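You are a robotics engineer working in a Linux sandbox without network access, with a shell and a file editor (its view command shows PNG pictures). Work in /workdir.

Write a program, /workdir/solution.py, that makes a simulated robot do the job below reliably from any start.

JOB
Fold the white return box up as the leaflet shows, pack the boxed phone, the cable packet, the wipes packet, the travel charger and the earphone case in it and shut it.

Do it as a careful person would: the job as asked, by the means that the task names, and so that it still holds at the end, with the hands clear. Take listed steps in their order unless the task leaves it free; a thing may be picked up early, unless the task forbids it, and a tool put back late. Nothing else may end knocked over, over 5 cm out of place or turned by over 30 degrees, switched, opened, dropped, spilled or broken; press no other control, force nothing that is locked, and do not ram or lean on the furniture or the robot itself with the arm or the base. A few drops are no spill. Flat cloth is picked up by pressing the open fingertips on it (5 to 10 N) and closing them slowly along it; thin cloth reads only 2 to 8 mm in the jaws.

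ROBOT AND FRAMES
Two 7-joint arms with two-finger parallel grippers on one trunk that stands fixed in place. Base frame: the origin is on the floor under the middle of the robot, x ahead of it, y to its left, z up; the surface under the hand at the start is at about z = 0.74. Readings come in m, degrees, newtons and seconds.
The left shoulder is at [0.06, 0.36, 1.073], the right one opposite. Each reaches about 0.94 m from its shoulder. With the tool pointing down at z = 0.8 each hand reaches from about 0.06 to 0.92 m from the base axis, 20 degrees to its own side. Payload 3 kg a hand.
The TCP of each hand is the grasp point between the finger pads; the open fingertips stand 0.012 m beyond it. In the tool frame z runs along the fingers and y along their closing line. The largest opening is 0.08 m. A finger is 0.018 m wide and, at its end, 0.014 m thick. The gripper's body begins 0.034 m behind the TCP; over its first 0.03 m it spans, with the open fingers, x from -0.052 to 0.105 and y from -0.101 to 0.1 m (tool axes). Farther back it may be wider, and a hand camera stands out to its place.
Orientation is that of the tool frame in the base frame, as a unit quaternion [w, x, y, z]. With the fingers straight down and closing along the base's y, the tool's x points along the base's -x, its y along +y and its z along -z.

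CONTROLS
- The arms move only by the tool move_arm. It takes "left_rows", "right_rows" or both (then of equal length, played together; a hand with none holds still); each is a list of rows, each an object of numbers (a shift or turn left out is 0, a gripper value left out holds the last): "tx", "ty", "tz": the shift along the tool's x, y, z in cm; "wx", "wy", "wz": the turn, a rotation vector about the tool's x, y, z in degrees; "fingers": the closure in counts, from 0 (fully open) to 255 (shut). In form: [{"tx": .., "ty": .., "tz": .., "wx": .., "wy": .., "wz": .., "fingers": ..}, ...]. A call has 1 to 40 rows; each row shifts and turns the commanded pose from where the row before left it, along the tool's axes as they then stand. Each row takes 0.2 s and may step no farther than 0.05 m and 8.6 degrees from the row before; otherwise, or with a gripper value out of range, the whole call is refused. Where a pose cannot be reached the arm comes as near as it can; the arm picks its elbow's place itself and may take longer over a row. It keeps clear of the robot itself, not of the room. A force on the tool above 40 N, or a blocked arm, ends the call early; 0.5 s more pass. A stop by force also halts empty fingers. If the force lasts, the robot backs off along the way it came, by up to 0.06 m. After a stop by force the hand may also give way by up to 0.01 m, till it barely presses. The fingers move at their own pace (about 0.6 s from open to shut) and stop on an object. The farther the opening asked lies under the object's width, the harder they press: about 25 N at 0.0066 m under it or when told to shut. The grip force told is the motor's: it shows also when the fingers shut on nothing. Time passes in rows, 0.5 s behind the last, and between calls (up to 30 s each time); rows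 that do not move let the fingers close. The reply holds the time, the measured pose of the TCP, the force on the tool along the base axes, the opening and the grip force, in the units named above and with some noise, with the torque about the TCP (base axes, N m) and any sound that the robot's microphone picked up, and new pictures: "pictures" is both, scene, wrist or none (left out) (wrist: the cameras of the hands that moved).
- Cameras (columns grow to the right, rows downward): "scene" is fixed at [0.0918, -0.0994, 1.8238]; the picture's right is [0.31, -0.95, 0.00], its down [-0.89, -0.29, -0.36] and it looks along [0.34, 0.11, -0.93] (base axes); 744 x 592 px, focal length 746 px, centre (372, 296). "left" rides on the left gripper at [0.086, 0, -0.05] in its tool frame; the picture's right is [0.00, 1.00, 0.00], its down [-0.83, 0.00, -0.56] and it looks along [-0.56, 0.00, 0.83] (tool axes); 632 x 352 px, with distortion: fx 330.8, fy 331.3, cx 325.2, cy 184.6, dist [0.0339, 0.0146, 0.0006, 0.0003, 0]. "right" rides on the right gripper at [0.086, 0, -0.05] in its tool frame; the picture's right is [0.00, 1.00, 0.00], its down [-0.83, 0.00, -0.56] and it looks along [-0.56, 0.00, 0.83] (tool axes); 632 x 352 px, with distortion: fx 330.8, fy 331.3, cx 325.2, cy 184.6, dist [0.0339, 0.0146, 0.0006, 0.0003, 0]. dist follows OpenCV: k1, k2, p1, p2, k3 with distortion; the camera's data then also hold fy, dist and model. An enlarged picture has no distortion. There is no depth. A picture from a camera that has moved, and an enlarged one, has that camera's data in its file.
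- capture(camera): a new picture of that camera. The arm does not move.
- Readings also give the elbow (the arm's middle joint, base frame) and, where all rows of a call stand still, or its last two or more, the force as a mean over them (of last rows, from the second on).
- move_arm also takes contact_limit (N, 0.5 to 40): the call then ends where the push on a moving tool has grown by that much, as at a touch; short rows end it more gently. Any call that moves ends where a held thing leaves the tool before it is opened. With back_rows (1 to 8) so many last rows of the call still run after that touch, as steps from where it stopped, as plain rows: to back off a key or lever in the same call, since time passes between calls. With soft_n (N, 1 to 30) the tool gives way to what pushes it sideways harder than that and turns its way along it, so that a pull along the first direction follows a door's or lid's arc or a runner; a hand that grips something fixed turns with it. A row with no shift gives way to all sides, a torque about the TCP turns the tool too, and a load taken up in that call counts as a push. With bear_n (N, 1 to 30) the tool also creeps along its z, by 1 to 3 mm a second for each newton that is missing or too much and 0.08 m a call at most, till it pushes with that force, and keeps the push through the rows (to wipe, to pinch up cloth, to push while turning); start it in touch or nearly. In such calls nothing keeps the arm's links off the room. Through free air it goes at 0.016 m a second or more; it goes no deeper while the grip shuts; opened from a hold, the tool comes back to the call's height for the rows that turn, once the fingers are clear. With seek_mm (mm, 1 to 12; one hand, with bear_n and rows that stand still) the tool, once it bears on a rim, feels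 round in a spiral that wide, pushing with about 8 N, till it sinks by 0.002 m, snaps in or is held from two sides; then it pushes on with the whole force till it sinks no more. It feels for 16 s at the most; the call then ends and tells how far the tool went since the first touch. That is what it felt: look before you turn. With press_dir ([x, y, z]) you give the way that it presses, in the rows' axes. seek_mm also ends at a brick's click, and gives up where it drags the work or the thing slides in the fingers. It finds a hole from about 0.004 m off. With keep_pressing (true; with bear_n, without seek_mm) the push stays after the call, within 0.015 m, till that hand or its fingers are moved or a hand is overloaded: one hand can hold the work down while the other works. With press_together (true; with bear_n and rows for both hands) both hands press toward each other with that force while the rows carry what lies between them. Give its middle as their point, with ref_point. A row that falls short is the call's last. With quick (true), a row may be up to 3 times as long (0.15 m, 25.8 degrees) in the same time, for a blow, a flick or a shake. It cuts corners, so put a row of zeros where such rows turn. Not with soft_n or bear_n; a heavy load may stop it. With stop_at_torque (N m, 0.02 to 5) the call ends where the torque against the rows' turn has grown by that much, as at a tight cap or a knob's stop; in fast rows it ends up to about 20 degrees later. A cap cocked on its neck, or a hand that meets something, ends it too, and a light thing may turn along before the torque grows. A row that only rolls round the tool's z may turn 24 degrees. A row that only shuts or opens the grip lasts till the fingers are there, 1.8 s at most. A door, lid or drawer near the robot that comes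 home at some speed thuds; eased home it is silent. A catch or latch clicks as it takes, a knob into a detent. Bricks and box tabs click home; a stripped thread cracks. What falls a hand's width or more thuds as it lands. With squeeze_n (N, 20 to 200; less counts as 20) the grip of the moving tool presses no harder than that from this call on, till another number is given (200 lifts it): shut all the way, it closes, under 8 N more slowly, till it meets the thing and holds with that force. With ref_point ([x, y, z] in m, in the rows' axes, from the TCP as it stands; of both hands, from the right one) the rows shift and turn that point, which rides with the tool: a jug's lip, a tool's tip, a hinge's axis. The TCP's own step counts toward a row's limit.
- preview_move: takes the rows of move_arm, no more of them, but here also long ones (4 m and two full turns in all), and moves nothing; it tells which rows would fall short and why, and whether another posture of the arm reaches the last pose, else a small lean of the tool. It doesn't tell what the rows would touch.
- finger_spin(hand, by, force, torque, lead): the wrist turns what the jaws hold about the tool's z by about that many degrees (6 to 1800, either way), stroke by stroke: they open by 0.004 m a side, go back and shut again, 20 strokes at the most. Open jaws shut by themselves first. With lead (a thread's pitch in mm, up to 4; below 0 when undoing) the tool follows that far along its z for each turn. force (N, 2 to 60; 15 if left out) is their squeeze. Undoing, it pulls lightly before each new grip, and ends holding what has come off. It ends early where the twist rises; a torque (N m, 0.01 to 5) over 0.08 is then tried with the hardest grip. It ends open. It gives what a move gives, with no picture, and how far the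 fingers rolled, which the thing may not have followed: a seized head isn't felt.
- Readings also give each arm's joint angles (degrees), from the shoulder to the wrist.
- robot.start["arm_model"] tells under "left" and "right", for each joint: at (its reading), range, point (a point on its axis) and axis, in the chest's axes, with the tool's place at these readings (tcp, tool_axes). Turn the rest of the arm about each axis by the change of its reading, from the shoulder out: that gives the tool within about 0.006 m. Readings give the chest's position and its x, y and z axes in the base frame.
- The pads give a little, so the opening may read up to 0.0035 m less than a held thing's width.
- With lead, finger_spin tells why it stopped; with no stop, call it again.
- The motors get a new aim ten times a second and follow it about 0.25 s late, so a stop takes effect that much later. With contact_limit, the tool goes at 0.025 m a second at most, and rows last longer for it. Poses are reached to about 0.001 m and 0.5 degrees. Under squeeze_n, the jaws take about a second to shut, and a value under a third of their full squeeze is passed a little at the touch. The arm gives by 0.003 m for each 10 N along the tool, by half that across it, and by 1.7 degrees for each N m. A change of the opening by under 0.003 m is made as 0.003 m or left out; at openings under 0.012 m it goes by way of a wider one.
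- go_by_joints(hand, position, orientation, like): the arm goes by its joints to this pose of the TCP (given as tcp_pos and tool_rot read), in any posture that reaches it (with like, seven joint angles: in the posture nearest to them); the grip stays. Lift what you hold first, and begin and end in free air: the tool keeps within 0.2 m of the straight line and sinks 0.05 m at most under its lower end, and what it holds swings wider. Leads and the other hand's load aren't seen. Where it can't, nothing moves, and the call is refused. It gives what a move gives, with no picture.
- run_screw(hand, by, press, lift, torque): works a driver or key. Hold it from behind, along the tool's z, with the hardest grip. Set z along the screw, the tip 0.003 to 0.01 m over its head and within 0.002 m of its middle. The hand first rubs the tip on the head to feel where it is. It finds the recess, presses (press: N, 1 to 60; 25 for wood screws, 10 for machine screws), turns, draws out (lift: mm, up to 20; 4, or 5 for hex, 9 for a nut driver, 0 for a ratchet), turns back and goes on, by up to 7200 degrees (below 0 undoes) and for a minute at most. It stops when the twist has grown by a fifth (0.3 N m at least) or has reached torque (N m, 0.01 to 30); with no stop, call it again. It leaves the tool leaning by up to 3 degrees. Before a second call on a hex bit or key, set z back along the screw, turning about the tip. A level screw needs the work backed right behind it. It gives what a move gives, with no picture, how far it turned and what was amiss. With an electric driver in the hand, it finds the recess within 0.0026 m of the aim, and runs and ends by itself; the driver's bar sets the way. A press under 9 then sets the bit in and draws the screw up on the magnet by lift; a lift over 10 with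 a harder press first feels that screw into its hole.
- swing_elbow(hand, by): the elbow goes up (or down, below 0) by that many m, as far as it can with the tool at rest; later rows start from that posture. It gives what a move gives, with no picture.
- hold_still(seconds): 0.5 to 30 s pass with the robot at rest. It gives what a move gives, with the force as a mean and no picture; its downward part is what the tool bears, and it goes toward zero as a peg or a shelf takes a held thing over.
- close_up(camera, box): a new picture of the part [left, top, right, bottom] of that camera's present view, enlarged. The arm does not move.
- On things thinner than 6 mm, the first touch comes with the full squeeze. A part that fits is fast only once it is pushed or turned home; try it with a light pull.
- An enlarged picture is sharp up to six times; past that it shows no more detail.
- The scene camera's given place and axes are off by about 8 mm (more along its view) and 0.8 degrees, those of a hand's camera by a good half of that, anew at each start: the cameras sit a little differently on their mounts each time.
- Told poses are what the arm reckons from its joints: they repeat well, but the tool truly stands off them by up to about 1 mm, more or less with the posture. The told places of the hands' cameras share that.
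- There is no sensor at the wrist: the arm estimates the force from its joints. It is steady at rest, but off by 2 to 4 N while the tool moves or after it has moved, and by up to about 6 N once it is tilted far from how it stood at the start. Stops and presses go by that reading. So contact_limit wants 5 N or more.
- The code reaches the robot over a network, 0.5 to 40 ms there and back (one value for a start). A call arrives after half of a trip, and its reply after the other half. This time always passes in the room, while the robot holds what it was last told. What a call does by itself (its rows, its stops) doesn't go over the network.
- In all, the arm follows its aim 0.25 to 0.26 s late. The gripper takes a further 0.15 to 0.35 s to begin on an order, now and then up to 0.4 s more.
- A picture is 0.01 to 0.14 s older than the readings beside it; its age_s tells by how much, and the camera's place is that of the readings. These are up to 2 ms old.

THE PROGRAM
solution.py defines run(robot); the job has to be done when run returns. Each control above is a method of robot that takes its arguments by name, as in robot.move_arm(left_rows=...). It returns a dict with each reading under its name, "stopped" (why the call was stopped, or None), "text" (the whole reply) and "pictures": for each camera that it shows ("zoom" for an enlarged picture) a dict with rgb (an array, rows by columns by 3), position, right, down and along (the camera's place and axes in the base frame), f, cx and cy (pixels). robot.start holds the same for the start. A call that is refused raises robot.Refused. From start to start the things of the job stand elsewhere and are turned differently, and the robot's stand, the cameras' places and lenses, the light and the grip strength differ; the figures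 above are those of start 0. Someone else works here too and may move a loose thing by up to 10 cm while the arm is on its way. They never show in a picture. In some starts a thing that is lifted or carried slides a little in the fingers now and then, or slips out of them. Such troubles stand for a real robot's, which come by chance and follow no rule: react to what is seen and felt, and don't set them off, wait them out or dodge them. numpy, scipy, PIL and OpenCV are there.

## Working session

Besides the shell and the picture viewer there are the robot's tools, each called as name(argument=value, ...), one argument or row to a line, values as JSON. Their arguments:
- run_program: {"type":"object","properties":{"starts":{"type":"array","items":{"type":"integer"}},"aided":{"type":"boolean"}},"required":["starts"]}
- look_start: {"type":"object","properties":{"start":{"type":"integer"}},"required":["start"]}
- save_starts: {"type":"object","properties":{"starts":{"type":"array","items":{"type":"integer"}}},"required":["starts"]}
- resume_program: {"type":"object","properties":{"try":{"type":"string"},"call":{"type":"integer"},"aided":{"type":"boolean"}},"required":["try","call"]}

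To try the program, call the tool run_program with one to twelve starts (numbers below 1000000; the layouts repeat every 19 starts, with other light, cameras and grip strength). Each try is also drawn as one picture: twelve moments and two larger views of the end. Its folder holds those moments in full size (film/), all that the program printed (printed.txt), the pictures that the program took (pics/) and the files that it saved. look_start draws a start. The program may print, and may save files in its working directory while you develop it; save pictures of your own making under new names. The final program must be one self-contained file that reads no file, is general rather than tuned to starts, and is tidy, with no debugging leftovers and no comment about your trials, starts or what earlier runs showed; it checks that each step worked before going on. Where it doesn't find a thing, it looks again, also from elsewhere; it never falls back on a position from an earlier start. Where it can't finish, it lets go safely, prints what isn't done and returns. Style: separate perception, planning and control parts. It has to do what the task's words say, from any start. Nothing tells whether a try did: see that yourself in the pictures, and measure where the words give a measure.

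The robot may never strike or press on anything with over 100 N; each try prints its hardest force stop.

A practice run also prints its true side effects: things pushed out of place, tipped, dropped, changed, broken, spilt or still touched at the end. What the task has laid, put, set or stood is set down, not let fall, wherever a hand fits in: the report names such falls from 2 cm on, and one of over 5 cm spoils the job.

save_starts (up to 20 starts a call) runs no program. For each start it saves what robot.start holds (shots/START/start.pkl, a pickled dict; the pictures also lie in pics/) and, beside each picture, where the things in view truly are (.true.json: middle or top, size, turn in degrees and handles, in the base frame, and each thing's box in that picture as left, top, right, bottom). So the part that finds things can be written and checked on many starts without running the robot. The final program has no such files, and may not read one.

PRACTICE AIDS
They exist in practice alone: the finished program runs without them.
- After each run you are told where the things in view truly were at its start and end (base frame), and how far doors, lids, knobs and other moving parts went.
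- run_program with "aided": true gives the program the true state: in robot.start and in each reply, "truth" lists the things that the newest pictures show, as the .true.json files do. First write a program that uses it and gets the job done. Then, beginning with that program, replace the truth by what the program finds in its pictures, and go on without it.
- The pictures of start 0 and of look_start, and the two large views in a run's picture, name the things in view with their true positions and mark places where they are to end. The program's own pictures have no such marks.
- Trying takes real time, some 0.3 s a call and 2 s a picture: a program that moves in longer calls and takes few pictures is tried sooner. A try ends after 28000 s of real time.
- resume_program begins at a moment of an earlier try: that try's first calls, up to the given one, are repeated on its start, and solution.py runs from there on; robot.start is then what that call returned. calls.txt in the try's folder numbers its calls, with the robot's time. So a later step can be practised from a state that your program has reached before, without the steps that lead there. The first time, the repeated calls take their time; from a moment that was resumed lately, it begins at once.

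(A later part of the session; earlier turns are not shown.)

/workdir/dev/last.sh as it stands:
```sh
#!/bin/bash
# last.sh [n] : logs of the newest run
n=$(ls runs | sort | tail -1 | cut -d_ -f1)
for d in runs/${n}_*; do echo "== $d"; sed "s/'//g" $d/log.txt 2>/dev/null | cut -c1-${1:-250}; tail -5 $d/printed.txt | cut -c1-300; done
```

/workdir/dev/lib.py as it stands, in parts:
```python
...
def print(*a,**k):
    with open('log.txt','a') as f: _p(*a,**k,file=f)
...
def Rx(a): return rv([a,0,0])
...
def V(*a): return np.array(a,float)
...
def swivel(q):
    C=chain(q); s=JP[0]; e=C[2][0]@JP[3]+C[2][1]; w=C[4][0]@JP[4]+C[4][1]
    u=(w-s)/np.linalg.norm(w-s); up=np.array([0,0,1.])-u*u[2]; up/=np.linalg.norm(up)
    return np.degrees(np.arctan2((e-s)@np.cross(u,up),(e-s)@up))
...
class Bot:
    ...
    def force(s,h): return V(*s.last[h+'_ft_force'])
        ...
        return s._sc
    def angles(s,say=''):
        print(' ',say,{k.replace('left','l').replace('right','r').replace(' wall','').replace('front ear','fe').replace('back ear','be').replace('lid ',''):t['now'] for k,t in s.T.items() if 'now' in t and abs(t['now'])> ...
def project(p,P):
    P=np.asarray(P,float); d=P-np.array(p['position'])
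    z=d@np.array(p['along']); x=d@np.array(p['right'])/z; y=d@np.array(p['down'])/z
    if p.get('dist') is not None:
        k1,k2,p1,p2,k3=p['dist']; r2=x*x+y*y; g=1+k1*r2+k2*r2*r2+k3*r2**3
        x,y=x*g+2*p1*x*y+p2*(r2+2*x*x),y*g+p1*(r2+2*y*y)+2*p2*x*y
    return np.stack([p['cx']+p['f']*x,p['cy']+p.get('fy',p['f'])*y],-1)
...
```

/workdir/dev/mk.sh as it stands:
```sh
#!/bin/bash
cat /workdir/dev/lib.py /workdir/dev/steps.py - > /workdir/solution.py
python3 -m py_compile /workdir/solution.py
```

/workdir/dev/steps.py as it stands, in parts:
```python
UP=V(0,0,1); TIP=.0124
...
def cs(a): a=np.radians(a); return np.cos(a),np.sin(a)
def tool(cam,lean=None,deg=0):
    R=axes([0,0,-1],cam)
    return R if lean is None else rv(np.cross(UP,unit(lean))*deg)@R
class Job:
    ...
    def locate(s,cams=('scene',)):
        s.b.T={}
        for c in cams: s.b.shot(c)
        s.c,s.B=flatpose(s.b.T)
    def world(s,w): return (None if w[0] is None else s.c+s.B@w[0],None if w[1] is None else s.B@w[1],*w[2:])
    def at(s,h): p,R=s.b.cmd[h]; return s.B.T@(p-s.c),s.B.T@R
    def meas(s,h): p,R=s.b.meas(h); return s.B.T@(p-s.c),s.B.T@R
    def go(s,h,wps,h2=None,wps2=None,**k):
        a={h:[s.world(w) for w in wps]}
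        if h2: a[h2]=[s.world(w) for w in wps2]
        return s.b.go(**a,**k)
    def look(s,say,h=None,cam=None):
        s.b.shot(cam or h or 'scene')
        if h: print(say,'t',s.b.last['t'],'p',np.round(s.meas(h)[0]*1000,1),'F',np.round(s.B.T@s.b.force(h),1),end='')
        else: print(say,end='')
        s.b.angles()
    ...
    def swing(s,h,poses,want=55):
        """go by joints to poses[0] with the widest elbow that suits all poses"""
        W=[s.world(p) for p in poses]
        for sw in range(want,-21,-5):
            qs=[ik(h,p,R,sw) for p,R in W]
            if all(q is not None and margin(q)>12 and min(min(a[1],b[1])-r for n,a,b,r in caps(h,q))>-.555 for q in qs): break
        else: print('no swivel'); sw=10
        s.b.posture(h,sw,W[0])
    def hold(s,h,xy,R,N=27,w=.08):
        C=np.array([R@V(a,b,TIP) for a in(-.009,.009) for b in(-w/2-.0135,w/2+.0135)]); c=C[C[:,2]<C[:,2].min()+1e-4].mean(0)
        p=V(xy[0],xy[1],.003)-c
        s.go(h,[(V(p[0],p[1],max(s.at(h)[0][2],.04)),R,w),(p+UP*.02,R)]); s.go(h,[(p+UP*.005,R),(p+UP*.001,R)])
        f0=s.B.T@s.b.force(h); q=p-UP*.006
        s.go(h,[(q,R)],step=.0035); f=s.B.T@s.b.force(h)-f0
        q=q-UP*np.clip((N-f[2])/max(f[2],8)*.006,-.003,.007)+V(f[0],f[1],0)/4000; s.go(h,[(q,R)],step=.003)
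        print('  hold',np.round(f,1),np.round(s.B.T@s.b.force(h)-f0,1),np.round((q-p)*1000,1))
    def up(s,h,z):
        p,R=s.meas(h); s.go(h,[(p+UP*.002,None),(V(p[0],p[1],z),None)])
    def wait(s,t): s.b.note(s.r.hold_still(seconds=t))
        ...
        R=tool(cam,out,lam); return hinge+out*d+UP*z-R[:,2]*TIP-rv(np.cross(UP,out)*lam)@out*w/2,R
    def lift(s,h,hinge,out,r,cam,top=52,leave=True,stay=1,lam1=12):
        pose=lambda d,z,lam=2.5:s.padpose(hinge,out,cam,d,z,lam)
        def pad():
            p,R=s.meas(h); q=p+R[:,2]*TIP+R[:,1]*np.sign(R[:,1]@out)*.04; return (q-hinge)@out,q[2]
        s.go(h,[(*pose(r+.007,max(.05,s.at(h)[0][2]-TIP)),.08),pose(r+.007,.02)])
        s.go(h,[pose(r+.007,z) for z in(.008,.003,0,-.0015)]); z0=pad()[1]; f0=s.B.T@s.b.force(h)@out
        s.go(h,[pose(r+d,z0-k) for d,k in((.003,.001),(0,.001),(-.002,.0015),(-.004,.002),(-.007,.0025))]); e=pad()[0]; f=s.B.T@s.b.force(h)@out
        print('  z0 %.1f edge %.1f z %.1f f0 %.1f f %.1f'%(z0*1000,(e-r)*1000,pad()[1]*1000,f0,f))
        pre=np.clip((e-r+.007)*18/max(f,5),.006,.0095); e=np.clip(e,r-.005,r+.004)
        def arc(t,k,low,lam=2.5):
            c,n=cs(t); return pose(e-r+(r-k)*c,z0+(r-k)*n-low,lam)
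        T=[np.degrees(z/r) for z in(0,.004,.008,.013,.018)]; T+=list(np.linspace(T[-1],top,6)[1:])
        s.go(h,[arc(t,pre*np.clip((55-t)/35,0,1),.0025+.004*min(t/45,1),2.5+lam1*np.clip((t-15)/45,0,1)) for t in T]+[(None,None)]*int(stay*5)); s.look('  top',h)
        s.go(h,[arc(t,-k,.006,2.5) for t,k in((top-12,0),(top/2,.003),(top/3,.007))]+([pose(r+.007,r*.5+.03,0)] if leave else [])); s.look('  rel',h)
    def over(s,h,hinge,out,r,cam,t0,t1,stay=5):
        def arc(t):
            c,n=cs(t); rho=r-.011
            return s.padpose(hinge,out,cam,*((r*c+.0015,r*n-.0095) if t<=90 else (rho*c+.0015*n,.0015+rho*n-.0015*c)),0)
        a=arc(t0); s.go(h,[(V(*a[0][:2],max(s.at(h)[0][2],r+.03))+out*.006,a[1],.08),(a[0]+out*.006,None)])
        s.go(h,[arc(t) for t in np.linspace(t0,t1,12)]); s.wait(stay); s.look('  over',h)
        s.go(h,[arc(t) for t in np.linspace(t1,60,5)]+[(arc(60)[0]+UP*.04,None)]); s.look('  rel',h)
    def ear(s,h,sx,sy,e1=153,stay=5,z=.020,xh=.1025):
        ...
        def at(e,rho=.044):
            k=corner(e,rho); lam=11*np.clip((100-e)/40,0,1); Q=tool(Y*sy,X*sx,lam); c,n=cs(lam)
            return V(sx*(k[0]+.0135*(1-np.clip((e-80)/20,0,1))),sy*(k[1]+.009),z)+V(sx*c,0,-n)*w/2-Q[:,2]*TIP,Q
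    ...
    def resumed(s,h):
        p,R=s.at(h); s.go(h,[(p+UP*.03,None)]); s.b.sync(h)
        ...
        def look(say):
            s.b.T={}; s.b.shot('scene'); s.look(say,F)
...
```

```bash
cd /workdir
sed -n '136,148p' runs/037_start8/calls.txt | tr '\n' ';'
python3 - <<'E'
s=open('dev/steps.py').read()
s+='''    def overside(s,h,hinge,out,r,t0,t1,stay=5,w=.04):
        R=tool(out)
        def arc(t):
            c,n=cs(t); rho=r-.011
            d,z=(r*c+.0015,r*n-.0095) if t<=90 else (rho*c+.0015*n,.0015+rho*n-.0015*c)
            return hinge+out*(d+.009)+UP*(max(z,.004)+TIP),R
        a=arc(t0); s.go(h,[(V(*a[0][:2],max(s.at(h)[0][2],r+.03))+out*.008,a[1],w),(a[0]+out*.008,None)])
        s.go(h,[arc(t) for t in np.linspace(t0,t1,12)]); s.wait(stay); s.look('  over',h)
        s.go(h,[arc(t) for t in np.linspace(t1,60,5)]+[(arc(60)[0]+UP*.04,None)]); s.look('  rel',h)
    def backears(s):
        F,L=s.F,s.L
        for k in (-s.far,s.far):
            print('BACK EAR',k); s.ear(L,k,1)
    def lidparts(s):
        F,L=s.F,s.L; near=-s.far*X
        s.go(L,[(V(0,.29,.12),tool(Y))])
        s.go(F,[(None,None,.04)]); s.up(F,.12); s.locate()
        s.go(F,[(V(0,.05,.12),tool(-Y,-Y,25),.08),(V(0,.13,.12),None)])
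        s.hold(F,(0,.141),tool(-Y,-Y,25))
        for k in (-s.far,s.far):
            print('WING',k); s.go(L,[(V(k*.11,.24,.09),tool(Y))])
            s.lift(L,V(k*.097,.204,0),k*X,.0455,Y); s.go(L,[(s.at(L)[0]+Y*.03,None)])
            s.over(L,V(k*.097,.235,0),k*X,.0455,Y,25,152)
        print('FLAP'); s.go(L,[(V(0,.3,.12),None),(V(0,.3,.12),tool(near))])
        s.lift(L,V(0,.288,0),Y,.045,near); s.go(L,[(V(0,.32,.1),None),(V(0,.34,.1),tool(Y))])
        s.overside(L,V(0,.288,0),Y,.045,25,156)
        s.up(F,.05); s.go(F,[(V(0,.05,.13),None)]); s.look('end')
'''
open('dev/steps.py','w').write(s)
E
dev/mk.sh <<'E'
def run(robot):
    s=Job(robot); F,L=s.F,s.L; near=-s.far*X
    try:
        if robot.start['t']==0:
            s.swing(F,[(V(0,-.079,.1),tool(near))],40); s.swing(L,[(V(0,.165,.1),tool(Y))],26)
            s.go(F,[(V(0,-.079,.024),None)])
        else:
            s.b.cmd[F]=s.world((V(0,-.079,.009),tool(near)))
            s.go(F,[(None,None,.02)]); s.wait(1); s.look('seat',F,'scene')
            s.go(F,[(V(0,-.0785,.013),None,0)]); s.look('pinch',F,'scene')
            s.resumed(L)
        s.go(L,[(V(0,.165,.1),tool(Y))])
        s.backears(); s.lidparts()
    except RuntimeError: s.look('failed')
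E
python3 dev/dry.py 8 2>&1 | tail -30 | cut -c1-200
```

```text
136 171.6 s move_arm;137 173.1 s hold_still;138 173.1 s capture;139 174.4 s move_arm;140 175.9 s hold_still;141 175.9 s capture;142 178.3 s move_arm;143 178.3 s capture;144 179.1 s move_arm;145 179.1 s capture;146 180.4 s move_arm;147 180.4 s capture;148 180.4 s capture;28 lidparts:329>hold:211 {'wall': np.float64(-0.609)}
29 lidparts:329>hold:213 {'wall': np.float64(-0.609)}
30 lidparts:329>hold:214 {'wall': np.float64(-0.609)}
31 lidparts:331 {'wall': np.float64(-0.602)}
32 lidparts:332>lift:225 {'wall': np.float64(-0.576)}
34 lidparts:332>lift:227 {'gap': (np.float64(0.01), 'body', 'blk')}
35 lidparts:332>lift:233 {'gap': (np.float64(0.009), 'body', 'blk'), 'wall': np.float64(-0.578)}
37 lidparts:332>lift:234 {'wall': np.float64(-0.581)}
39 lidparts:332 {'wall': np.float64(-0.597)}
40 lidparts:333>over:239 {'wall': np.float64(-0.593)}
41 lidparts:333>over:240 {'wall': np.float64(-0.588)}
44 lidparts:333>over:241 {'wall': np.float64(-0.596)}
46 lidparts:331 {'wall': np.float64(-0.578)}
49 lidparts:332>lift:227 {'gap': (np.float64(0.01), 'body', 'blk')}
50 lidparts:332>lift:233 {'gap': (np.float64(0.009), 'body', 'blk')}
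56 lidparts:333>over:240 {'wall': np.float64(-0.581)}
59 lidparts:333>over:241 {'wall': np.float64(-0.576)}
61 lidparts:334 {'wall': np.float64(-0.611)}
62 lidparts:335>lift:225 {'wall': np.float64(-0.619)}
63 lidparts:335>lift:226 {'wall': np.float64(-0.621)}
64 lidparts:335>lift:227 {'wall': np.float64(-0.614)}
65 lidparts:335>lift:233 {'gap': (np.float64(0.009), 'blk', 'body'), 'wall': np.float64(-0.617)}
67 lidparts:335>lift:234 {'wall': np.float64(-0.614)}
69 lidparts:335 {'wall': np.float64(-0.623)}
70 lidparts:336>overside:317 {'wall': np.float64(-0.636)}
71 lidparts:336>overside:318 {'wall': np.float64(-0.6)}
74 lidparts:336>overside:319 {'wall': np.float64(-0.62)}
76 lidparts:337>up:217 {'wall': np.float64(-0.62)}
77 lidparts:337 {'wall': np.float64(-0.62)}
dry end t=120 calls=78
```

```bash
cd /workdir; python3 - <<'E'
s=open('dev/steps.py').read()
s=s.replace("""        s.go(L,[(V(0,.29,.12),tool(Y))])
        s.go(F,[(None,None,.04)])""","""        s.swing(L,[(V(0,.29,.14),tool(Y)),(V(.12,.25,.03),tool(Y)),(V(-.12,.25,.03),tool(Y)),(V(0,.34,.03),tool(Y))])
        s.go(F,[(None,None,.04)])""")
s=s.replace("""        s.go(F,[(V(0,.05,.12),tool(-Y,-Y,25),.08),(V(0,.13,.12),None)])
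""","""        s.go(F,[(V(0,.0,.14),tool(-Y,-Y,25),.08)]); s.swing(F,[(V(0,.10,.14),tool(-Y,-Y,25)),(V(0,.14,.02),tool(-Y,-Y,25))])
""")
s=s.replace("V(k*.097,.204,0)","V(k*.097,.206,0)")
open('dev/steps.py','w').write(s)
E
tail -14 solution.py > /tmp/run.py; sed -i -n '/^def run/,$p' /tmp/run.py; dev/mk.sh < /tmp/run.py; python3 dev/dry.py 8 2>&1 | tail -30 | cut -c1-200
```

```text
7 backears:323>ear:252 {'gap': (np.float64(-0.012), 'body', 'body')}
8 backears:323>ear:253 {'gap': (np.float64(-0.012), 'body', 'body')}
11 backears:323>ear:254 {'gap': (np.float64(-0.012), 'body', 'body')}
12 backears:323>ear:255 {'gap': (np.float64(0.008), 'body', 'body')}
15 backears:323>ear:252 {'gap': (np.float64(-0.012), 'body', 'body')}
16 backears:323>ear:253 {'gap': (np.float64(-0.012), 'body', 'body')}
19 backears:323>ear:254 {'gap': (np.float64(-0.012), 'body', 'body')}
20 backears:323>ear:255 {'gap': (np.float64(0.008), 'body', 'body')}
66 lidparts:335>lift:233 {'gap': (np.float64(0.009), 'blk', 'body')}
dry end t=124 calls=79
```

```bash
cd /workdir; python3 - <<'E'
s=open('dev/steps.py').read()
s=s.replace("def hold(s,h,xy,R,N=27,w=.08):","def hold(s,h,xy,R,N=27,w=.08,z=.003):").replace("p=V(xy[0],xy[1],.003)-c","p=V(xy[0],xy[1],z)-c").replace("max(s.at(h)[0][2],.04)),R,w)","max(s.at(h)[0][2],z+.04)),R,w)")
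s=s.replace("s.go(F,[(None,None,.04)]); s.up(F,.12); s.locate()\n        s.go(F,[(V(0,.0,.14)","s.up(F,.12); s.locate()\n        s.go(F,[(V(0,.0,.14)")
s=s.replace("s.hold(F,(0,.141)","s.hold(F,(0,.139)")
open('dev/steps.py','w').write(s)
E
dev/mk.sh <<'E'
def run(robot):
    s=Job(robot); F,L=s.F,s.L; near=-s.far*X
    try:
        if robot.start['t']==0:
            s.swing(F,[(V(0,-.079,.1),tool(near))],40); s.swing(L,[(V(0,.165,.1),tool(Y))],26)
        else: s.resumed(L)
        s.go(L,[(V(0,.165,.1),tool(Y))]); s.locate()
        s.hold(F,(0,-.078),tool(-Y),30,z=.057); s.look('seat',F,'scene')
        s.backears(); s.lidparts()
    except RuntimeError: s.look('failed')
E
python3 dev/dry.py 8 2>&1 | tail -30 | cut -c1-200
```

```text
dry end t=127 calls=83
```

resume_program(
  try="037_start8",
  call=146,
  aided=true,
)

```text
start 8: the program ran to its end; ended at 237 s after 39 calls; force stops 1, the hardest at 40 N; side effects: rb box lid is still touched; rb box right dust is still touched; picture: runs/038_start8/film.png
truly, at the start (base frame, m): white return box middle [0.502, -0.014, 0.741], turned 177.0 degrees; boxed phone middle [0.452, 0.429, 0.748], turned -30.0 degrees; white return box inside top [0.502, -0.015, 0.743], turned 177.0 degrees; cable packet middle [0.37, 0.25, 0.75], turned -161.0 degrees; wipes packet middle [0.507, -0.411, 0.749], turned -101.0 degrees; travel charger middle [0.595, -0.471, 0.751], turned -32.0 degrees; earphone case middle [0.358, -0.402, 0.751], turned -89.0 degrees; white return box lid flap middle [0.484, -0.323, 0.741], turned to 0.0 degrees (shut 90.0, open 0.0); white return box lid middle [0.49, -0.225, 0.741], turned to 0.0 degrees (shut 90.0, open 0.0); white return box left lid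 wing middle [0.607, -0.235, 0.741], turned to 0.0 degrees (shut 90.0, open 0.0); white return box right front ear middle [0.381, 0.101, 0.741], turned to -0.0 degrees (shut 90.0, open 0.0); white return box right side middle [0.374, -0.006, 0.741], turned to 0.0 degrees (shut 90.0, open 0.0); white return box front wall middle [0.509, 0.094, 0.741], turned to -0.0 degrees (shut 90.0, open 0.0); white return box wall top middle [0.51, 0.124, 0.741], turned to -0.0 degrees (shut 90.0, open 0.0); white return box inner wall middle [0.512, 0.153, 0.741], turned to -0.0 degrees (shut 90.0, open 0.0); white return box right lid wing middle [0.372, -0.221, 0.741], turned to 0.0 degrees (shut 90.0, open 0.0)
truly, at the end (base frame, m): white return box middle [0.502, -0.014, 0.742], turned 177.0 degrees; boxed phone middle [0.452, 0.429, 0.748], turned -30.0 degrees; white return box inside top [0.502, -0.016, 0.743], turned 177.0 degrees; cable packet middle [0.37, 0.25, 0.75], turned -161.0 degrees; wipes packet middle [0.507, -0.411, 0.749], turned -101.0 degrees; travel charger middle [0.595, -0.471, 0.751], turned -32.0 degrees; white return box right lid wing middle [0.374, -0.222, 0.742], turned to 0.2 degrees (shut 90.0, open 0.0); white return box back wall middle [0.497, -0.122, 0.742], turned to -0.1 degrees (shut 90.0, open 0.0); white return box lid middle [0.492, -0.225, 0.741], turned to 0.0 degrees (shut 90.0, open 0.0); white return box right back ear middle [0.426, -0.088, 0.768], turned to 90.4 degrees (shut 90.0, open 0.0); white return box left lid wing middle [0.609, -0.234, 0.742], turned to 0.3 degrees (shut 90.0, open 0.0); white return box lid flap middle [0.487, -0.323, 0.742], turned to 0.0 degrees (shut 90.0, open 0.0); white return box right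 side middle [0.401, -0.009, 0.768], turned to 89.1 degrees (shut 90.0, open 0.0); white return box inner wall middle [0.506, 0.061, 0.769], turned to 91.7 degrees (shut 90.0, open 0.0); white return box wall top middle [0.506, 0.065, 0.795], turned to 87.5 degrees (shut 90.0, open 0.0); white return box front wall middle [0.507, 0.068, 0.768], turned to 89.5 degrees (shut 90.0, open 0.0)
truly, parts that move: white return box lid flap turns from 90 (shut) to 0 (open) degrees: 0 at the start, 0 to 0 on the way, 0 at the end; white return box lid turns from 90 (shut) to 0 (open) degrees: 0 at the start, 0 to 1.1 on the way, 0 at the end; white return box left lid wing turns from 90 (shut) to 0 (open) degrees: 0 at the start, 0 to 0.3 on the way, 0.3 at the end; white return box right front ear turns from 90 (shut) to 0 (open) degrees: -0 at the start, -0 to -0 on the way, -0 at the end; white return box right side turns from 90 (shut) to 0 (open) degrees: 0 at the start, 0 to 89.1 on the way, 89.1 at the end; white return box front wall turns from 90 (shut) to 0 (open) degrees: -0 at the start, -0 to 90.5 on the way, 89.5 at the end; white return box wall top turns from 90 (shut) to 0 (open) degrees: -0 at the start, -0 to 87.7 on the way, 87.5 at the end; white return box inner wall turns from 90 (shut) to 0 (open) degrees: -0 at the start, -0 to 120.9 on the way, 91.7 at the end
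```

```bash
cd /workdir; dev/last.sh 230
```

```text
== runs/038_start8
  hold [ 0.6 -2.5 13.7] [ 2.  -3.7 29. ] [  0.2  -0.6 -13. ]
seat t 188.3 p [ -0.9 -76.6  68.4] F [ 2.3 -0.8 28.8]   {wall top: 84.5, inner: 94.6, front: 90.5, r be: -4.4, r side: 88.9, l side: 88.9} [[0.502, -0.013, 0.741], 177.0, 0]
BACK EAR 1
  ear t 200.8 p [92.5 47.7 33.5] F [-0.1 -1.2  1.1]   {wall top: 86.9, inner: 92.3, front: 90.5, r be: 154.4, r side: 89.1, l side: 89.1} [[0.502, -0.014, 0.741], 177.0, 0]
  rel t 203.6 p [104.1 103.   88.7] F [-1.2 -2.1 -0.6]   {wall top: 87.3, inner: 92.0, front: 90.5, r be: 90.4, r side: 89.1, l side: 89.1} [[0.502, -0.014, 0.741], 177.0, 0]
BACK EAR -1
  ear t 216.4 p [-92.5  48.3  33.1] F [-2.2 -1.9  0.5]   {wall top: 87.4, inner: 91.8, front: 90.5, l be: 153.6, r be: 90.4, r side: 89.1, l side: 89.2} [[0.502, -0.014, 0.741], 177.0, 0]
  rel t 219.3 p [-103.6  104.5   89.1] F [-1.6 -0.5  0.1]   {wall top: 87.6, inner: 91.6, front: 90.5, l be: 89.8, r be: 90.4, r side: 89.1, l side: 89.2} [[0.502, -0.014, 0.741], 177.0, 0]
  hold [ 2.8 -2.5 11.9] [ 2.3 -3.2 25.6] [  0.7  -0.6 -13. ]
WING 1
[36] t=236.8 stopped in row 5 (right hand): the force on the tool passed its limit at 40 N (the readings are from after the stop); the commanded pose is now the measured one
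failed   {wall top: 87.5, inner: 91.7, front: 89.5, l side: 89.2, r side: 89.1, l be: 89.8, r be: 90.4} [[0.502, -0.014, 0.742], 177.0, 0]
```

```bash
cd /workdir; tail -6 runs/038_start8/trace.txt | cut -c1-220; tail -12 runs/038_start8/calls.txt | tr '\n' ';'; ls runs/038_start8/film | tail -3
```

```text
31 229.5 l* p 496 -155 758 e 0.4 0.3 5.7 F -3 0 12 w79 sw55 m26 | r  p 488 -303 880 e -0.1 0.0 0.1 F 0 1 1 w54 sw10 m24 | gap 118 l7/blk 
32 230.6 l* p 496 -155 758 e 1.1 -0.4 12.5 F -3 1 25 w79 sw55 m26 | r  p 487 -303 880 e -0.3 0.0 0.2 F 0 1 1 w54 sw10 m24 | gap 118 l7/blk 
33 232.0 l  p 496 -155 758 e 1.1 -0.4 12.5 F -3 2 26 w79 sw55 m26 | r* p 380 -248 830 e -0.4 -0.2 -0.1 F 1 1 0 w54 sw5 m8 | gap 73 body/blk 
34 233.8 l  p 496 -155 758 e 1.1 -0.4 12.5 F -3 2 26 w79 sw55 m26 | r* p 381 -214 774 e -0.7 -0.2 -0.2 F 1 0 2 w80 sw10 m18 | gap 21 body/blk 
35 235.2 l  p 496 -155 758 e 1.1 -0.4 12.5 F -2 1 25 w79 sw55 m26 | r* p 382 -214 754 e 0.3 -0.1 1.4 F 2 -1 9 w79 sw10 m21 | gap 20 body/blk 
36 236.8 l  p 496 -155 758 e 1.1 0.0 12.9 F -1 -0 3 w79 sw54 m26 | r* p 390 -214 754 e -6.3 0.2 2.3 F 0 1 0 w80 sw11 m21 | gap 17 blk/body  stopped in row 5 (right hand): the force on the tool passed its limit at 40 N (t
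174 222.8 s capture;175 224.9 s move_arm;176 226.1 s go_by_joints;177 227.7 s move_arm;178 228.6 s move_arm;179 229.5 s move_arm;180 230.6 s move_arm;181 232.0 s move_arm;182 233.8 s move_arm;183 235.2 s move_arm;184 236.8 s move_arm;185 236.8 s capture;09_235s.png
10_237s.png
11_237s.png
```

```bash
cd /workdir
python3 - <<'E'
s=open('dev/steps.py').read()
a=s.index("        s.go(h,[pose(r+d,z0-k) for d,k in"); b=s.index("        def arc(t,k,low,lam=2.5)")
s=s[:a]+'''        d=-.0025; s.go(h,[pose(r+d,z0-k) for d,k in((.003,.001),(.001,.0015),(-.001,.002),(d,.0025))])
        for i in range(4):
            e=pad()[0]; f=s.B.T@s.b.force(h)@out-f0; pre=e-r-d
            print('  z0 %.1f edge %.1f z %.1f f0 %.1f f %.1f pre %.1f'%(z0*1000,(e-r)*1000,pad()[1]*1000,f0,f,pre*1000))
            k=np.clip(f/max(pre,.0005),1800,7000); more=(N-f)/k
            if f>.6*N: break
            d-=min(more,.003); s.go(h,[pose(r+d,z0-.0025)])
        pre=np.clip(pre+more,.002,.011); e=np.clip(e,r-.005,r+.004)
'''+s[b:]
s=s.replace("stay=1,lam1=12):","stay=1,lam1=12,N=18):")
open('dev/steps.py','w').write(s)
E
dev/mk.sh <<'E'
def run(robot):
    s=Job(robot); F,L=s.F,s.L; near=-s.far*X
    try:
        s.resumed(F); s.lidparts()
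    except RuntimeError: s.look('failed')
E
sed -n '168,173p' runs/038_start8/calls.txt | tr '\n' ';'
```

```text
168 216.4 s capture;169 217.6 s move_arm;170 219.3 s move_arm;171 219.3 s capture;172 221.7 s go_by_joints;173 222.8 s move_arm;
```

resume_program(
  try="038_start8",
  call=170,
  aided=true,
)

```text
start 8: the program ran to its end; ended at 310 s after 62 calls; force stops 0; side effects: none; picture: runs/039_start8/film.png
truly, at the start (base frame, m): white return box middle [0.502, -0.014, 0.741], turned 177.0 degrees; boxed phone middle [0.452, 0.429, 0.748], turned -30.0 degrees; white return box inside top [0.502, -0.015, 0.743], turned 177.0 degrees; cable packet middle [0.37, 0.25, 0.75], turned -161.0 degrees; wipes packet middle [0.507, -0.411, 0.749], turned -101.0 degrees; travel charger middle [0.595, -0.471, 0.751], turned -32.0 degrees; earphone case middle [0.358, -0.402, 0.751], turned -89.0 degrees; white return box lid flap middle [0.484, -0.323, 0.741], turned to 0.0 degrees (shut 90.0, open 0.0); white return box lid middle [0.49, -0.225, 0.741], turned to 0.0 degrees (shut 90.0, open 0.0); white return box left lid wing middle [0.607, -0.235, 0.741], turned to 0.0 degrees (shut 90.0, open 0.0); white return box right front ear middle [0.381, 0.101, 0.741], turned to -0.0 degrees (shut 90.0, open 0.0); white return box right side middle [0.374, -0.006, 0.741], turned to 0.0 degrees (shut 90.0, open 0.0); white return box front wall middle [0.509, 0.094, 0.741], turned to -0.0 degrees (shut 90.0, open 0.0); white return box wall top middle [0.51, 0.124, 0.741], turned to -0.0 degrees (shut 90.0, open 0.0); white return box inner wall middle [0.512, 0.153, 0.741], turned to -0.0 degrees (shut 90.0, open 0.0); white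 return box right lid wing middle [0.372, -0.221, 0.741], turned to 0.0 degrees (shut 90.0, open 0.0)
truly, at the end (base frame, m): white return box middle [0.503, -0.012, 0.742], turned 177.0 degrees; boxed phone middle [0.452, 0.429, 0.748], turned -30.0 degrees; white return box inside top [0.503, -0.014, 0.743], turned 177.0 degrees; cable packet middle [0.37, 0.25, 0.75], turned -161.0 degrees; wipes packet middle [0.507, -0.411, 0.749], turned -101.0 degrees; earphone case middle [0.358, -0.402, 0.751], turned -89.0 degrees; white return box lid flap middle [0.488, -0.3, 0.764], turned to 89.8 degrees (shut 90.0, open 0.0); white return box right back ear middle [0.427, -0.087, 0.769], turned to 90.3 degrees (shut 90.0, open 0.0); white return box left back ear middle [0.572, -0.094, 0.769], turned to 89.7 degrees (shut 90.0, open 0.0); white return box lid middle [0.492, -0.223, 0.741], turned to 0.1 degrees (shut 90.0, open 0.0); white return box back wall middle [0.498, -0.12, 0.742], turned to -0.1 degrees (shut 90.0, open 0.0); white return box wall top middle [0.507, 0.066, 0.795], turned to 87.5 degrees (shut 90.0, open 0.0); white return box right side middle [0.401, -0.007, 0.768], turned to 89.1 degrees (shut 90.0, open 0.0); white return box left side middle [0.605, -0.018, 0.768], turned to 89.1 degrees (shut 90.0, open 0.0); white return box left lid wing middle [0.59, -0.232, 0.762], turned to 87.7 degrees (shut 90.0, open 0.0); white return box right lid wing middle [0.394, -0.222, 0.762], turned to 85.6 degrees (shut 90.0, open 0.0)
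truly, parts that move: white return box lid flap turns from 90 (shut) to 0 (open) degrees: 0 at the start, 0 to 153.8 on the way, 89.8 at the end; white return box lid turns from 90 (shut) to 0 (open) degrees: 0 at the start, 0 to 0.3 on the way, 0.1 at the end; white return box left lid wing turns from 90 (shut) to 0 (open) degrees: 0 at the start, 0 to 150.3 on the way, 87.7 at the end; white return box right front ear turns from 90 (shut) to 0 (open) degrees: -0 at the start, -0 to -0 on the way, -0 at the end; white return box right side turns from 90 (shut) to 0 (open) degrees: 0 at the start, 0 to 89.1 on the way, 89.1 at the end; white return box front wall turns from 90 (shut) to 0 (open) degrees: -0 at the start, -0 to 90.5 on the way, 89.5 at the end; white return box wall top turns from 90 (shut) to 0 (open) degrees: -0 at the start, -0 to 87.6 on the way, 87.5 at the end; white return box inner wall turns from 90 (shut) to 0 (open) degrees: -0 at the start, -0 to 98.4 on the way, 91.8 at the end
```

```bash
cd /workdir; dev/last.sh 150
```

```text
== runs/039_start8
  hold [ 3.5 -5.6 13.1] [ 2.5 -5.7 24.6] [  0.9  -1.4 -12.4]
WING 1
  z0 0.3 edge 1.6 z 0.2 f0 -2.2 f 8.0 pre 4.1
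  z0 0.3 edge -0.8 z 0.4 f0 -2.2 f 11.4 pre 4.7
  top t 241.2 p [ 92.4 206.5  49.2] F [13.   2.3  6.3]   {wall top: 87.6, inner: 91.6, front: 89.5, r side: 89.1, l side: 89.1, r be: 90.4, l be: 89.8
  rel t 242.9 p [109.8 206.3  65.2] F [-1.7 -1.7 -0.7]   {wall top: 87.6, inner: 91.6, front: 89.5, r side: 89.1, l side: 89.1, r be: 90.4, l be: 89.7
  over t 253.4 p [ 27.1 234.6  33. ] F [-1.  -2.9  3.9]   {wall top: 87.6, inner: 91.6, front: 89.5, r side: 89.1, l side: 89.1, r be: 90.4, l be: 89.
  rel t 255.2 p [ 81.7 235.7  82. ] F [-0.6 -0.9 -0.5]   {wall top: 87.6, inner: 91.6, front: 89.5, r side: 89.1, l side: 89.1, r be: 90.4, l be: 89.7
WING -1
  z0 0.5 edge 1.3 z 0.6 f0 -1.0 f 12.7 pre 3.8
  top t 264.0 p [-88.6 205.6  50. ] F [-2.2 -0.9  1.6]   {wall top: 87.6, inner: 91.7, front: 89.5, r side: 89.1, l side: 89.1, r be: 90.4, l be: 89.7
  rel t 265.7 p [-109.4  206.3   64.2] F [-1.2 -1.4  0. ]   {wall top: 87.6, inner: 91.7, front: 89.5, r side: 89.1, l side: 89.1, r be: 90.4, l be: 8
  over t 276.1 p [-27.2 234.8  32.3] F [-0.6 -0.4  5.1]   {wall top: 87.5, inner: 91.7, front: 89.5, r side: 89.1, l side: 89.1, r be: 90.4, l be: 89.
  rel t 277.9 p [-80.6 235.3  81.5] F [-1.4 -1.   0.4]   {wall top: 87.5, inner: 91.7, front: 89.5, r side: 89.1, l side: 89.1, r be: 90.4, l be: 89.7
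FLAP
  z0 0.4 edge 0.5 z 0.2 f0 -0.3 f 6.4 pre 3.0
  z0 0.4 edge -1.1 z 0.4 f0 -0.3 f 9.2 pre 4.4
  z0 0.4 edge -1.3 z 0.5 f0 -0.3 f 16.8 pre 7.2
  top t 290.3 p [ -0.2 281.7  51.3] F [-1.8 10.4  5.1]   {wall top: 87.5, inner: 91.7, front: 89.5, flap: 43.1, r side: 89.1, l side: 89.1, r be: 90.3
  rel t 292.8 p [ -0.4 300.3  64.5] F [-1.2 -1.1  0.6]   {wall top: 87.5, inner: 91.7, front: 89.5, flap: 19.2, r side: 89.1, l side: 89.1, r be: 90.3
  over t 305.6 p [ -0.5 266.4  29.2] F [-1.2 -1.   3.4]   {wall top: 87.5, inner: 91.8, front: 89.5, flap: 153.8, r side: 89.1, l side: 89.1, r be: 90
  rel t 307.5 p [ -0.5 320.8  81.5] F [-0.5 -0.6  0.9]   {wall top: 87.5, inner: 91.8, front: 89.5, flap: 89.8, r side: 89.1, l side: 89.1, r be: 90.3
end   {wall top: 87.5, inner: 91.8, front: 89.5, flap: 89.8, r side: 89.1, l side: 89.1, r be: 90.3, l be: 89.7, r wing: 85.6, l wing: 87.7} [[0.503, 
```

```bash
cd /workdir
python3 - <<'E'
s=open('dev/lib.py').read()
a=s.index("    def angles(s"); b=s.index("def project(")
s=s[:a]+'''    def angles(s,say=''):
        A={k.replace('left','l').replace('right','r').replace(' wall','').replace('front ear','fe').replace('back ear','be').replace('lid ',''):t['now'] for k,t in s.T.items() if 'now' in t}
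        if 'white return box' in s.T: t=s.T['white return box']; A.update(X=t['centre'][0]*1000,Y=t['centre'][1]*1000,Z=t['centre'][2]*1000,yaw=t['yaw'],tilt=t['tilt'])
        old=s.__dict__.setdefault('old',{}); ch={k:round(v,1) for k,v in A.items() if abs(v-old.get(k,0))>1.1}; old.update(ch)
        print(' ',say,ch)
'''+s[b:]
open('dev/lib.py','w').write(s)
s=open('dev/steps.py').read()
s+='''    def tipat(s,y,z,R,x=0):
        """pose with the fingertips' edge that faces the box at (y, z)"""
        return V(x,y,z)-R@V(-.009,0,TIP),R
    def raiselid(s,top=88):
        F,L=s.F,s.L; R=tool(Y,Y,12); r=.208; H=.0815
        s.go(L,[(V(0,.33,.09),R,.06)]); s.hold(F,(0,-.080),tool(-Y,-Y,20),25,z=.056)
        s.go(L,[s.tipat(H+r+.008,.03,R),s.tipat(H+r+.008,.008,R),s.tipat(H+r+.007,.0042,R)]); f0=s.B.T@s.b.force(L)
        s.go(L,[s.tipat(H+r+d,.0042,R) for d in(.003,0,-.003)]); print(s.B.T@s.b.force(L)-f0,s.meas(L)[0]-s.at(L)[0])
        def arc(t):
            c,n=cs(t); k=.003*np.clip((35-t)/20,0,1); low=.012*min(t/25,1)
            return s.tipat(H+(r-k)*c+.0015*n-low*.21,.0042+(r-k)*n-low,R)
        s.go(L,[arc(t) for t in(1,2.5,4.5,7,10,14,18,23,29)]); s.look('  30',L,'scene')
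        s.go(L,[arc(t) for t in np.linspace(35,top,9)]); s.wait(3); s.look('  top',L,'scene')
        s.go(L,[arc(t) for t in np.linspace(top,30,8)]); s.look('  rel',L,'scene')
    def shut(s):
        F,L=s.F,s.L; R=tool(Y,Y,12); r=.208; H=.0815
        s.up(F,.1); s.hold(F,(0,-.081),tool(-Y,-Y,40),20,z=.056)
        def arc(t):
            c,n=cs(t); return s.tipat(H+r*c+.0015*n-.0025,r*n-.008-.02*np.clip((t-50)/40,0,1),R)
        def down(f,rho=.125):
            c,n=cs(f); return s.tipat(H-rho*n+.0015*c,.0545+rho*c+.0015*n,tool(Y,Y,12*np.clip((80-f)/40,0,1)))
        s.go(L,[arc(t) for t in np.linspace(30,90,8)]+[down(f) for f in np.linspace(0,55,9)]); s.look('  55',L,'scene')
        for f in (62,68,73,78): s.go(L,[down(f)],step=.005); s.look('  %d'%f,L,'scene')
        s.go(F,[(s.meas(F)[0]+V(0,-.03,.02),None)])
        for f in (83,87,90,91.5): s.go(L,[down(f)],step=.004); s.look('  %d'%f,L,'scene')
        s.wait(10); s.up(L,.15); s.look('  up',L,'scene'); s.wait(5); s.look('end')
'''
open('dev/steps.py','w').write(s)
E
dev/mk.sh <<'E'
def run(robot):
    s=Job(robot); F,L=s.F,s.L; near=-s.far*X
    try:
        if robot.start['t']==0:
            s.swing(F,[(V(0,-.079,.1),tool(-Y))],55); s.swing(L,[(V(0,.33,.1),tool(Y))],26)
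        s.raiselid(); s.shut()
    except RuntimeError: s.look('failed')
E
python3 dev/dry.py 8 2>&1 | tail -30 | cut -c1-200; tail -2 runs/039_start8/calls.txt
```

```text
31 shut:368 {'gap': (np.float64(0.005), 'blk', 'blk')}
dry end t=58 calls=46
231 309.7 s move_arm
232 309.7 s capture
```

```bash
cd /workdir; sed -i 's/def down(f,rho=.125)/def down(f,rho=.115)/' dev/steps.py; sed -n '/^def run/,$p' solution.py > /tmp/run.py; dev/mk.sh < /tmp/run.py
```

```text
(no output)
```

resume_program(
  try="039_start8",
  call=232,
  aided=true,
)

```text
start 8: the program ran to its end; ended at 365 s after 44 calls; force stops 0; side effects: none; picture: runs/040_start8/film.png
truly, at the start (base frame, m): white return box middle [0.502, -0.014, 0.741], turned 177.0 degrees; boxed phone middle [0.452, 0.429, 0.748], turned -30.0 degrees; white return box inside top [0.502, -0.015, 0.743], turned 177.0 degrees; cable packet middle [0.37, 0.25, 0.75], turned -161.0 degrees; wipes packet middle [0.507, -0.411, 0.749], turned -101.0 degrees; travel charger middle [0.595, -0.471, 0.751], turned -32.0 degrees; earphone case middle [0.358, -0.402, 0.751], turned -89.0 degrees; white return box lid flap middle [0.484, -0.323, 0.741], turned to 0.0 degrees (shut 90.0, open 0.0); white return box lid middle [0.49, -0.225, 0.741], turned to 0.0 degrees (shut 90.0, open 0.0); white return box left lid wing middle [0.607, -0.235, 0.741], turned to 0.0 degrees (shut 90.0, open 0.0); white return box right front ear middle [0.381, 0.101, 0.741], turned to -0.0 degrees (shut 90.0, open 0.0); white return box right side middle [0.374, -0.006, 0.741], turned to 0.0 degrees (shut 90.0, open 0.0); white return box front wall middle [0.509, 0.094, 0.741], turned to -0.0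 degrees (shut 90.0, open 0.0); white return box wall top middle [0.51, 0.124, 0.741], turned to -0.0 degrees (shut 90.0, open 0.0); white return box inner wall middle [0.512, 0.153, 0.741], turned to -0.0 degrees (shut 90.0, open 0.0); white return box right lid wing middle [0.372, -0.221, 0.741], turned to 0.0 degrees (shut 90.0, open 0.0)
truly, at the end (base frame, m): white return box middle [0.503, -0.012, 0.742], turned 177.0 degrees; boxed phone middle [0.452, 0.429, 0.748], turned -30.0 degrees; white return box inside top [0.503, -0.014, 0.743], turned 177.0 degrees; cable packet middle [0.37, 0.25, 0.75], turned -161.0 degrees; white return box wall top middle [0.508, 0.066, 0.795], turned to 87.2 degrees (shut 90.0, open 0.0); white return box front wall middle [0.508, 0.069, 0.768], turned to 89.5 degrees (shut 90.0, open 0.0); white return box inner wall middle [0.507, 0.062, 0.769], turned to 92.0 degrees (shut 90.0, open 0.0); white return box right front ear middle [0.435, 0.07, 0.768], turned to 89.6 degrees (shut 90.0, open 0.0); white return box left front ear middle [0.58, 0.062, 0.768], turned to 89.6 degrees (shut 90.0, open 0.0); white return box right side middle [0.402, -0.007, 0.768], turned to 89.1 degrees (shut 90.0, open 0.0); white return box left side middle [0.605, -0.018, 0.768], turned to 89.1 degrees (shut 90.0, open 0.0); white return box right back ear middle [0.427, -0.087, 0.769], turned to 90.3 degrees (shut 90.0, open 0.0); white return box left back ear middle [0.572, -0.095, 0.769], turned to 89.6 degrees (shut 90.0, open 0.0); white return box back wall middle [0.498, -0.121, 0.742], turned to -0.2 degrees (shut 90.0, open 0.0); white return box lid middle [0.492, -0.223, 0.741], turned to 0.1 degrees (shut 90.0, open 0.0);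 white return box right lid wing middle [0.394, -0.222, 0.762], turned to 85.6 degrees (shut 90.0, open 0.0)
truly, parts that move: white return box lid flap turns from 90 (shut) to 0 (open) degrees: 0 at the start, 0 to 153.8 on the way, 89.7 at the end; white return box lid turns from 90 (shut) to 0 (open) degrees: 0 at the start, 0 to 0.2 on the way, 0.1 at the end; white return box left lid wing turns from 90 (shut) to 0 (open) degrees: 0 at the start, 0 to 87.7 on the way, 87.7 at the end; white return box right front ear turns from 90 (shut) to 0 (open) degrees: -0 at the start, -0 to 89.6 on the way, 89.6 at the end; white return box right side turns from 90 (shut) to 0 (open) degrees: 0 at the start, 0 to 89.1 on the way, 89.1 at the end; white return box front wall turns from 90 (shut) to 0 (open) degrees: -0 at the start, -0 to 90.5 on the way, 89.5 at the end; white return box wall top turns from 90 (shut) to 0 (open) degrees: -0 at the start, -0 to 87.6 on the way, 87.2 at the end; white return box inner wall turns from 90 (shut) to 0 (open) degrees: -0 at the start, -0 to 92 on the way, 92 at the end
```

```bash
cd /workdir; dev/last.sh 250
```

```text
== runs/040_start8
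[2] t=311.7 the right forearm leant on something, up to 60 N stopped in row 2 (right hand): the arm was blocked (forearm on something outside); the commanded pose is now the measured one
  hold [ 1.7 -0.8 13.7] [ 2.  -2.1 25.2] [  0.4  -0.2 -10.9]
[-0.6037  5.7763 -1.5   ] [-0.0004  0.002   0.0005]
  30 t 320.7 p [  0.9 272.6 102.9] F [-0.6 -1.8  0.1]   {flap: 89.8, r be: 90.3, l be: 89.7, wall top: 87.4, r side: 89.1, l side: 89.1, l wing: 87.7, r wing: 85.6, inner: 91.8, front: 90.5, X: 503.0, Y: -12.0, Z: 741.0, yaw: 177.0}
  top t 326.7 p [  0.3  99.  211. ] F [-1.  -0.5 -0.5]   {}
  rel t 328.8 p [  0.7 270.8 106.1] F [-1.7 -1.5  0.4]   {}
  hold [ 1.  -1.6  9.8] [ 2.8 -2.2 26.7] [  0.2  -0.4 -12.2]
  55 t 337.9 p [ -0.2  -1.2 132.9] F [-0.8 -1.8  0.4]   {}
  62 t 339.1 p [ -0.   -9.2 121.2] F [-0.  -1.5  1.2]   {}
  68 t 340.2 p [  0.5 -15.3 111.1] F [-0.1 -2.7  1.2]   {}
  73 t 341.3 p [  0.2 -18.7 101.8] F [ 0.1 -0.9  0.8]   {}
  78 t 342.2 p [ -0.2 -20.9  92.7] F [-1.1 -0.3  3.2]   {}
  83 t 345.0 p [  0.3 -23.5  81.9] F [-0.  -1.5  0.4]   {}
  87 t 346.2 p [  0.9 -24.9  73.7] F [-1.1 -1.7  0.6]   {}
  90 t 347.1 p [  0.7 -25.   68.2] F [-1.6 -1.7  1. ]   {}
  91 t 347.8 p [  0.8 -24.9  64.9] F [ 0.  -2.   0.5]   {}
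  up t 359.7 p [  1.8 -24.4 149.3] F [-1.2 -1.2 -1. ]   {}
end   {}
```

```bash
cd /workdir
python3 - <<'E'
s=open('dev/steps.py').read()
a=s.index("    def raiselid(s"); b=s.index("    def shut(s")
s=s[:a]+'''    def raiselid(s,top=58):
        F,L=s.F,s.L; near=-s.far*X; H=V(0,.0815,.0015)
        def arc(t):
            return H+Rx(t)@V(0,.2065,.036),Rx(min(t,50))@tool(near)
        s.swing(L,[(V(0,.288,.11),tool(near)),arc(0),arc(30),arc(top),(V(0,.33,.06),tool(Y,Y,12))])
        s.hold(F,(0,-.080),tool(-Y,-Y,20),25,z=.056)
        s.go(L,[(V(0,.288,.07),None,.03),arc(0)]); s.go(L,[(None,None,0)],squeeze_n=30); s.wait(.5); print(s.b.last[L+'_gripper_width'])
        s.go(L,[arc(t) for t in np.linspace(0,top,10)]); s.wait(4); s.look('  top',L,'scene')
        s.go(L,[arc(t) for t in np.linspace(top,28,5)]); s.go(L,[(None,None,.04)]); p,R=s.at(L); s.go(L,[(p-R[:,2]*.04+UP*.03,None)]); s.look('  rel',L,'scene')
        s.go(L,[(V(0,.31,.2),tool(Y,Y,12),.06),(V(0,.31,.07),None)])
'''+s[b:]
s=s.replace("for t in np.linspace(30,90,8)]+[down(f)","for t in np.linspace(18,90,10)]+[down(f)")
open('dev/steps.py','w').write(s)
E
dev/mk.sh </tmp/run.py; python3 dev/dry.py 8 2>&1 | tail -30 | cut -c1-200
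```

```text
dry end t=63 calls=48
```

resume_program(
  try="039_start8",
  call=232,
  aided=true,
)

```text
start 8: the program ran to its end; ended at 373 s after 46 calls; force stops 0; side effects: none; picture: runs/041_start8/film.png
truly, at the start (base frame, m): white return box middle [0.502, -0.014, 0.741], turned 177.0 degrees; boxed phone middle [0.452, 0.429, 0.748], turned -30.0 degrees; white return box inside top [0.502, -0.015, 0.743], turned 177.0 degrees; cable packet middle [0.37, 0.25, 0.75], turned -161.0 degrees; wipes packet middle [0.507, -0.411, 0.749], turned -101.0 degrees; travel charger middle [0.595, -0.471, 0.751], turned -32.0 degrees; earphone case middle [0.358, -0.402, 0.751], turned -89.0 degrees; white return box lid flap middle [0.484, -0.323, 0.741], turned to 0.0 degrees (shut 90.0, open 0.0); white return box lid middle [0.49, -0.225, 0.741], turned to 0.0 degrees (shut 90.0, open 0.0); white return box left lid wing middle [0.607, -0.235, 0.741], turned to 0.0 degrees (shut 90.0, open 0.0); white return box right front ear middle [0.381, 0.101, 0.741], turned to -0.0 degrees (shut 90.0, open 0.0); white return box right side middle [0.374, -0.006, 0.741], turned to 0.0 degrees (shut 90.0, open 0.0); white return box front wall middle [0.509, 0.094, 0.741], turned to -0.0 degrees (shut 90.0, open 0.0); white return box wall top middle [0.51, 0.124, 0.741], turned to -0.0 degrees (shut 90.0, open 0.0); white return box inner wall middle [0.512, 0.153, 0.741], turned to -0.0 degrees (shut 90.0, open 0.0); white return box right lid wing middle [0.372, -0.221, 0.741], turned to 0.0 degrees (shut 90.0, open 0.0)
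truly, at the end (base frame, m): white return box middle [0.504, -0.012, 0.741], turned 177.0 degrees; boxed phone middle [0.452, 0.429, 0.748], turned -30.0 degrees; white return box inside top [0.503, -0.014, 0.743], turned 177.0 degrees; cable packet middle [0.37, 0.25, 0.75], turned -161.0 degrees; wipes packet middle [0.507, -0.411, 0.749], turned -101.0 degrees; travel charger middle [0.595, -0.471, 0.751], turned -32.0 degrees; earphone case middle [0.358, -0.402, 0.751], turned -89.0 degrees; white return box wall top middle [0.508, 0.066, 0.795], turned to 87.0 degrees (shut 90.0, open 0.0); white return box front wall middle [0.508, 0.07, 0.768], turned to 89.5 degrees (shut 90.0, open 0.0); white return box inner wall middle [0.507, 0.063, 0.769], turned to 92.2 degrees (shut 90.0, open 0.0); white return box right front ear middle [0.435, 0.07, 0.768], turned to 89.6 degrees (shut 90.0, open 0.0); white return box left front ear middle [0.58, 0.063, 0.768], turned to 89.6 degrees (shut 90.0, open 0.0); white return box left side middle [0.605, -0.017, 0.768], turned to 89.1 degrees (shut 90.0, open 0.0); white return box right side middle [0.402, -0.007, 0.768], turned to 89.1 degrees (shut 90.0, open 0.0); white return box left back ear middle [0.572, -0.094, 0.768], turned to 89.6 degrees (shut 90.0, open 0.0); white return box right back ear middle [0.427, -0.086, 0.768], turned to 90.3 degrees (shut 90.0, open 0.0)
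truly, parts that move: white return box lid flap turns from 90 (shut) to 0 (open) degrees: 0 at the start, 0 to 90.2 on the way, 89.9 at the end; white return box lid turns from 90 (shut) to 0 (open) degrees: 0 at the start, -1.2 to 13.8 on the way, -1.1 at the end; white return box left lid wing turns from 90 (shut) to 0 (open) degrees: 0 at the start, 0 to 87.7 on the way, 87.7 at the end; white return box right front ear turns from 90 (shut) to 0 (open) degrees: -0 at the start, -0 to 89.6 on the way, 89.6 at the end; white return box right side turns from 90 (shut) to 0 (open) degrees: 0 at the start, 0 to 89.1 on the way, 89.1 at the end; white return box front wall turns from 90 (shut) to 0 (open) degrees: -0 at the start, -0 to 90.5 on the way, 89.5 at the end; white return box wall top turns from 90 (shut) to 0 (open) degrees: -0 at the start, -0 to 87.5 on the way, 87 at the end; white return box inner wall turns from 90 (shut) to 0 (open) degrees: -0 at the start, -0 to 92.2 on the way, 92.2 at the end
```

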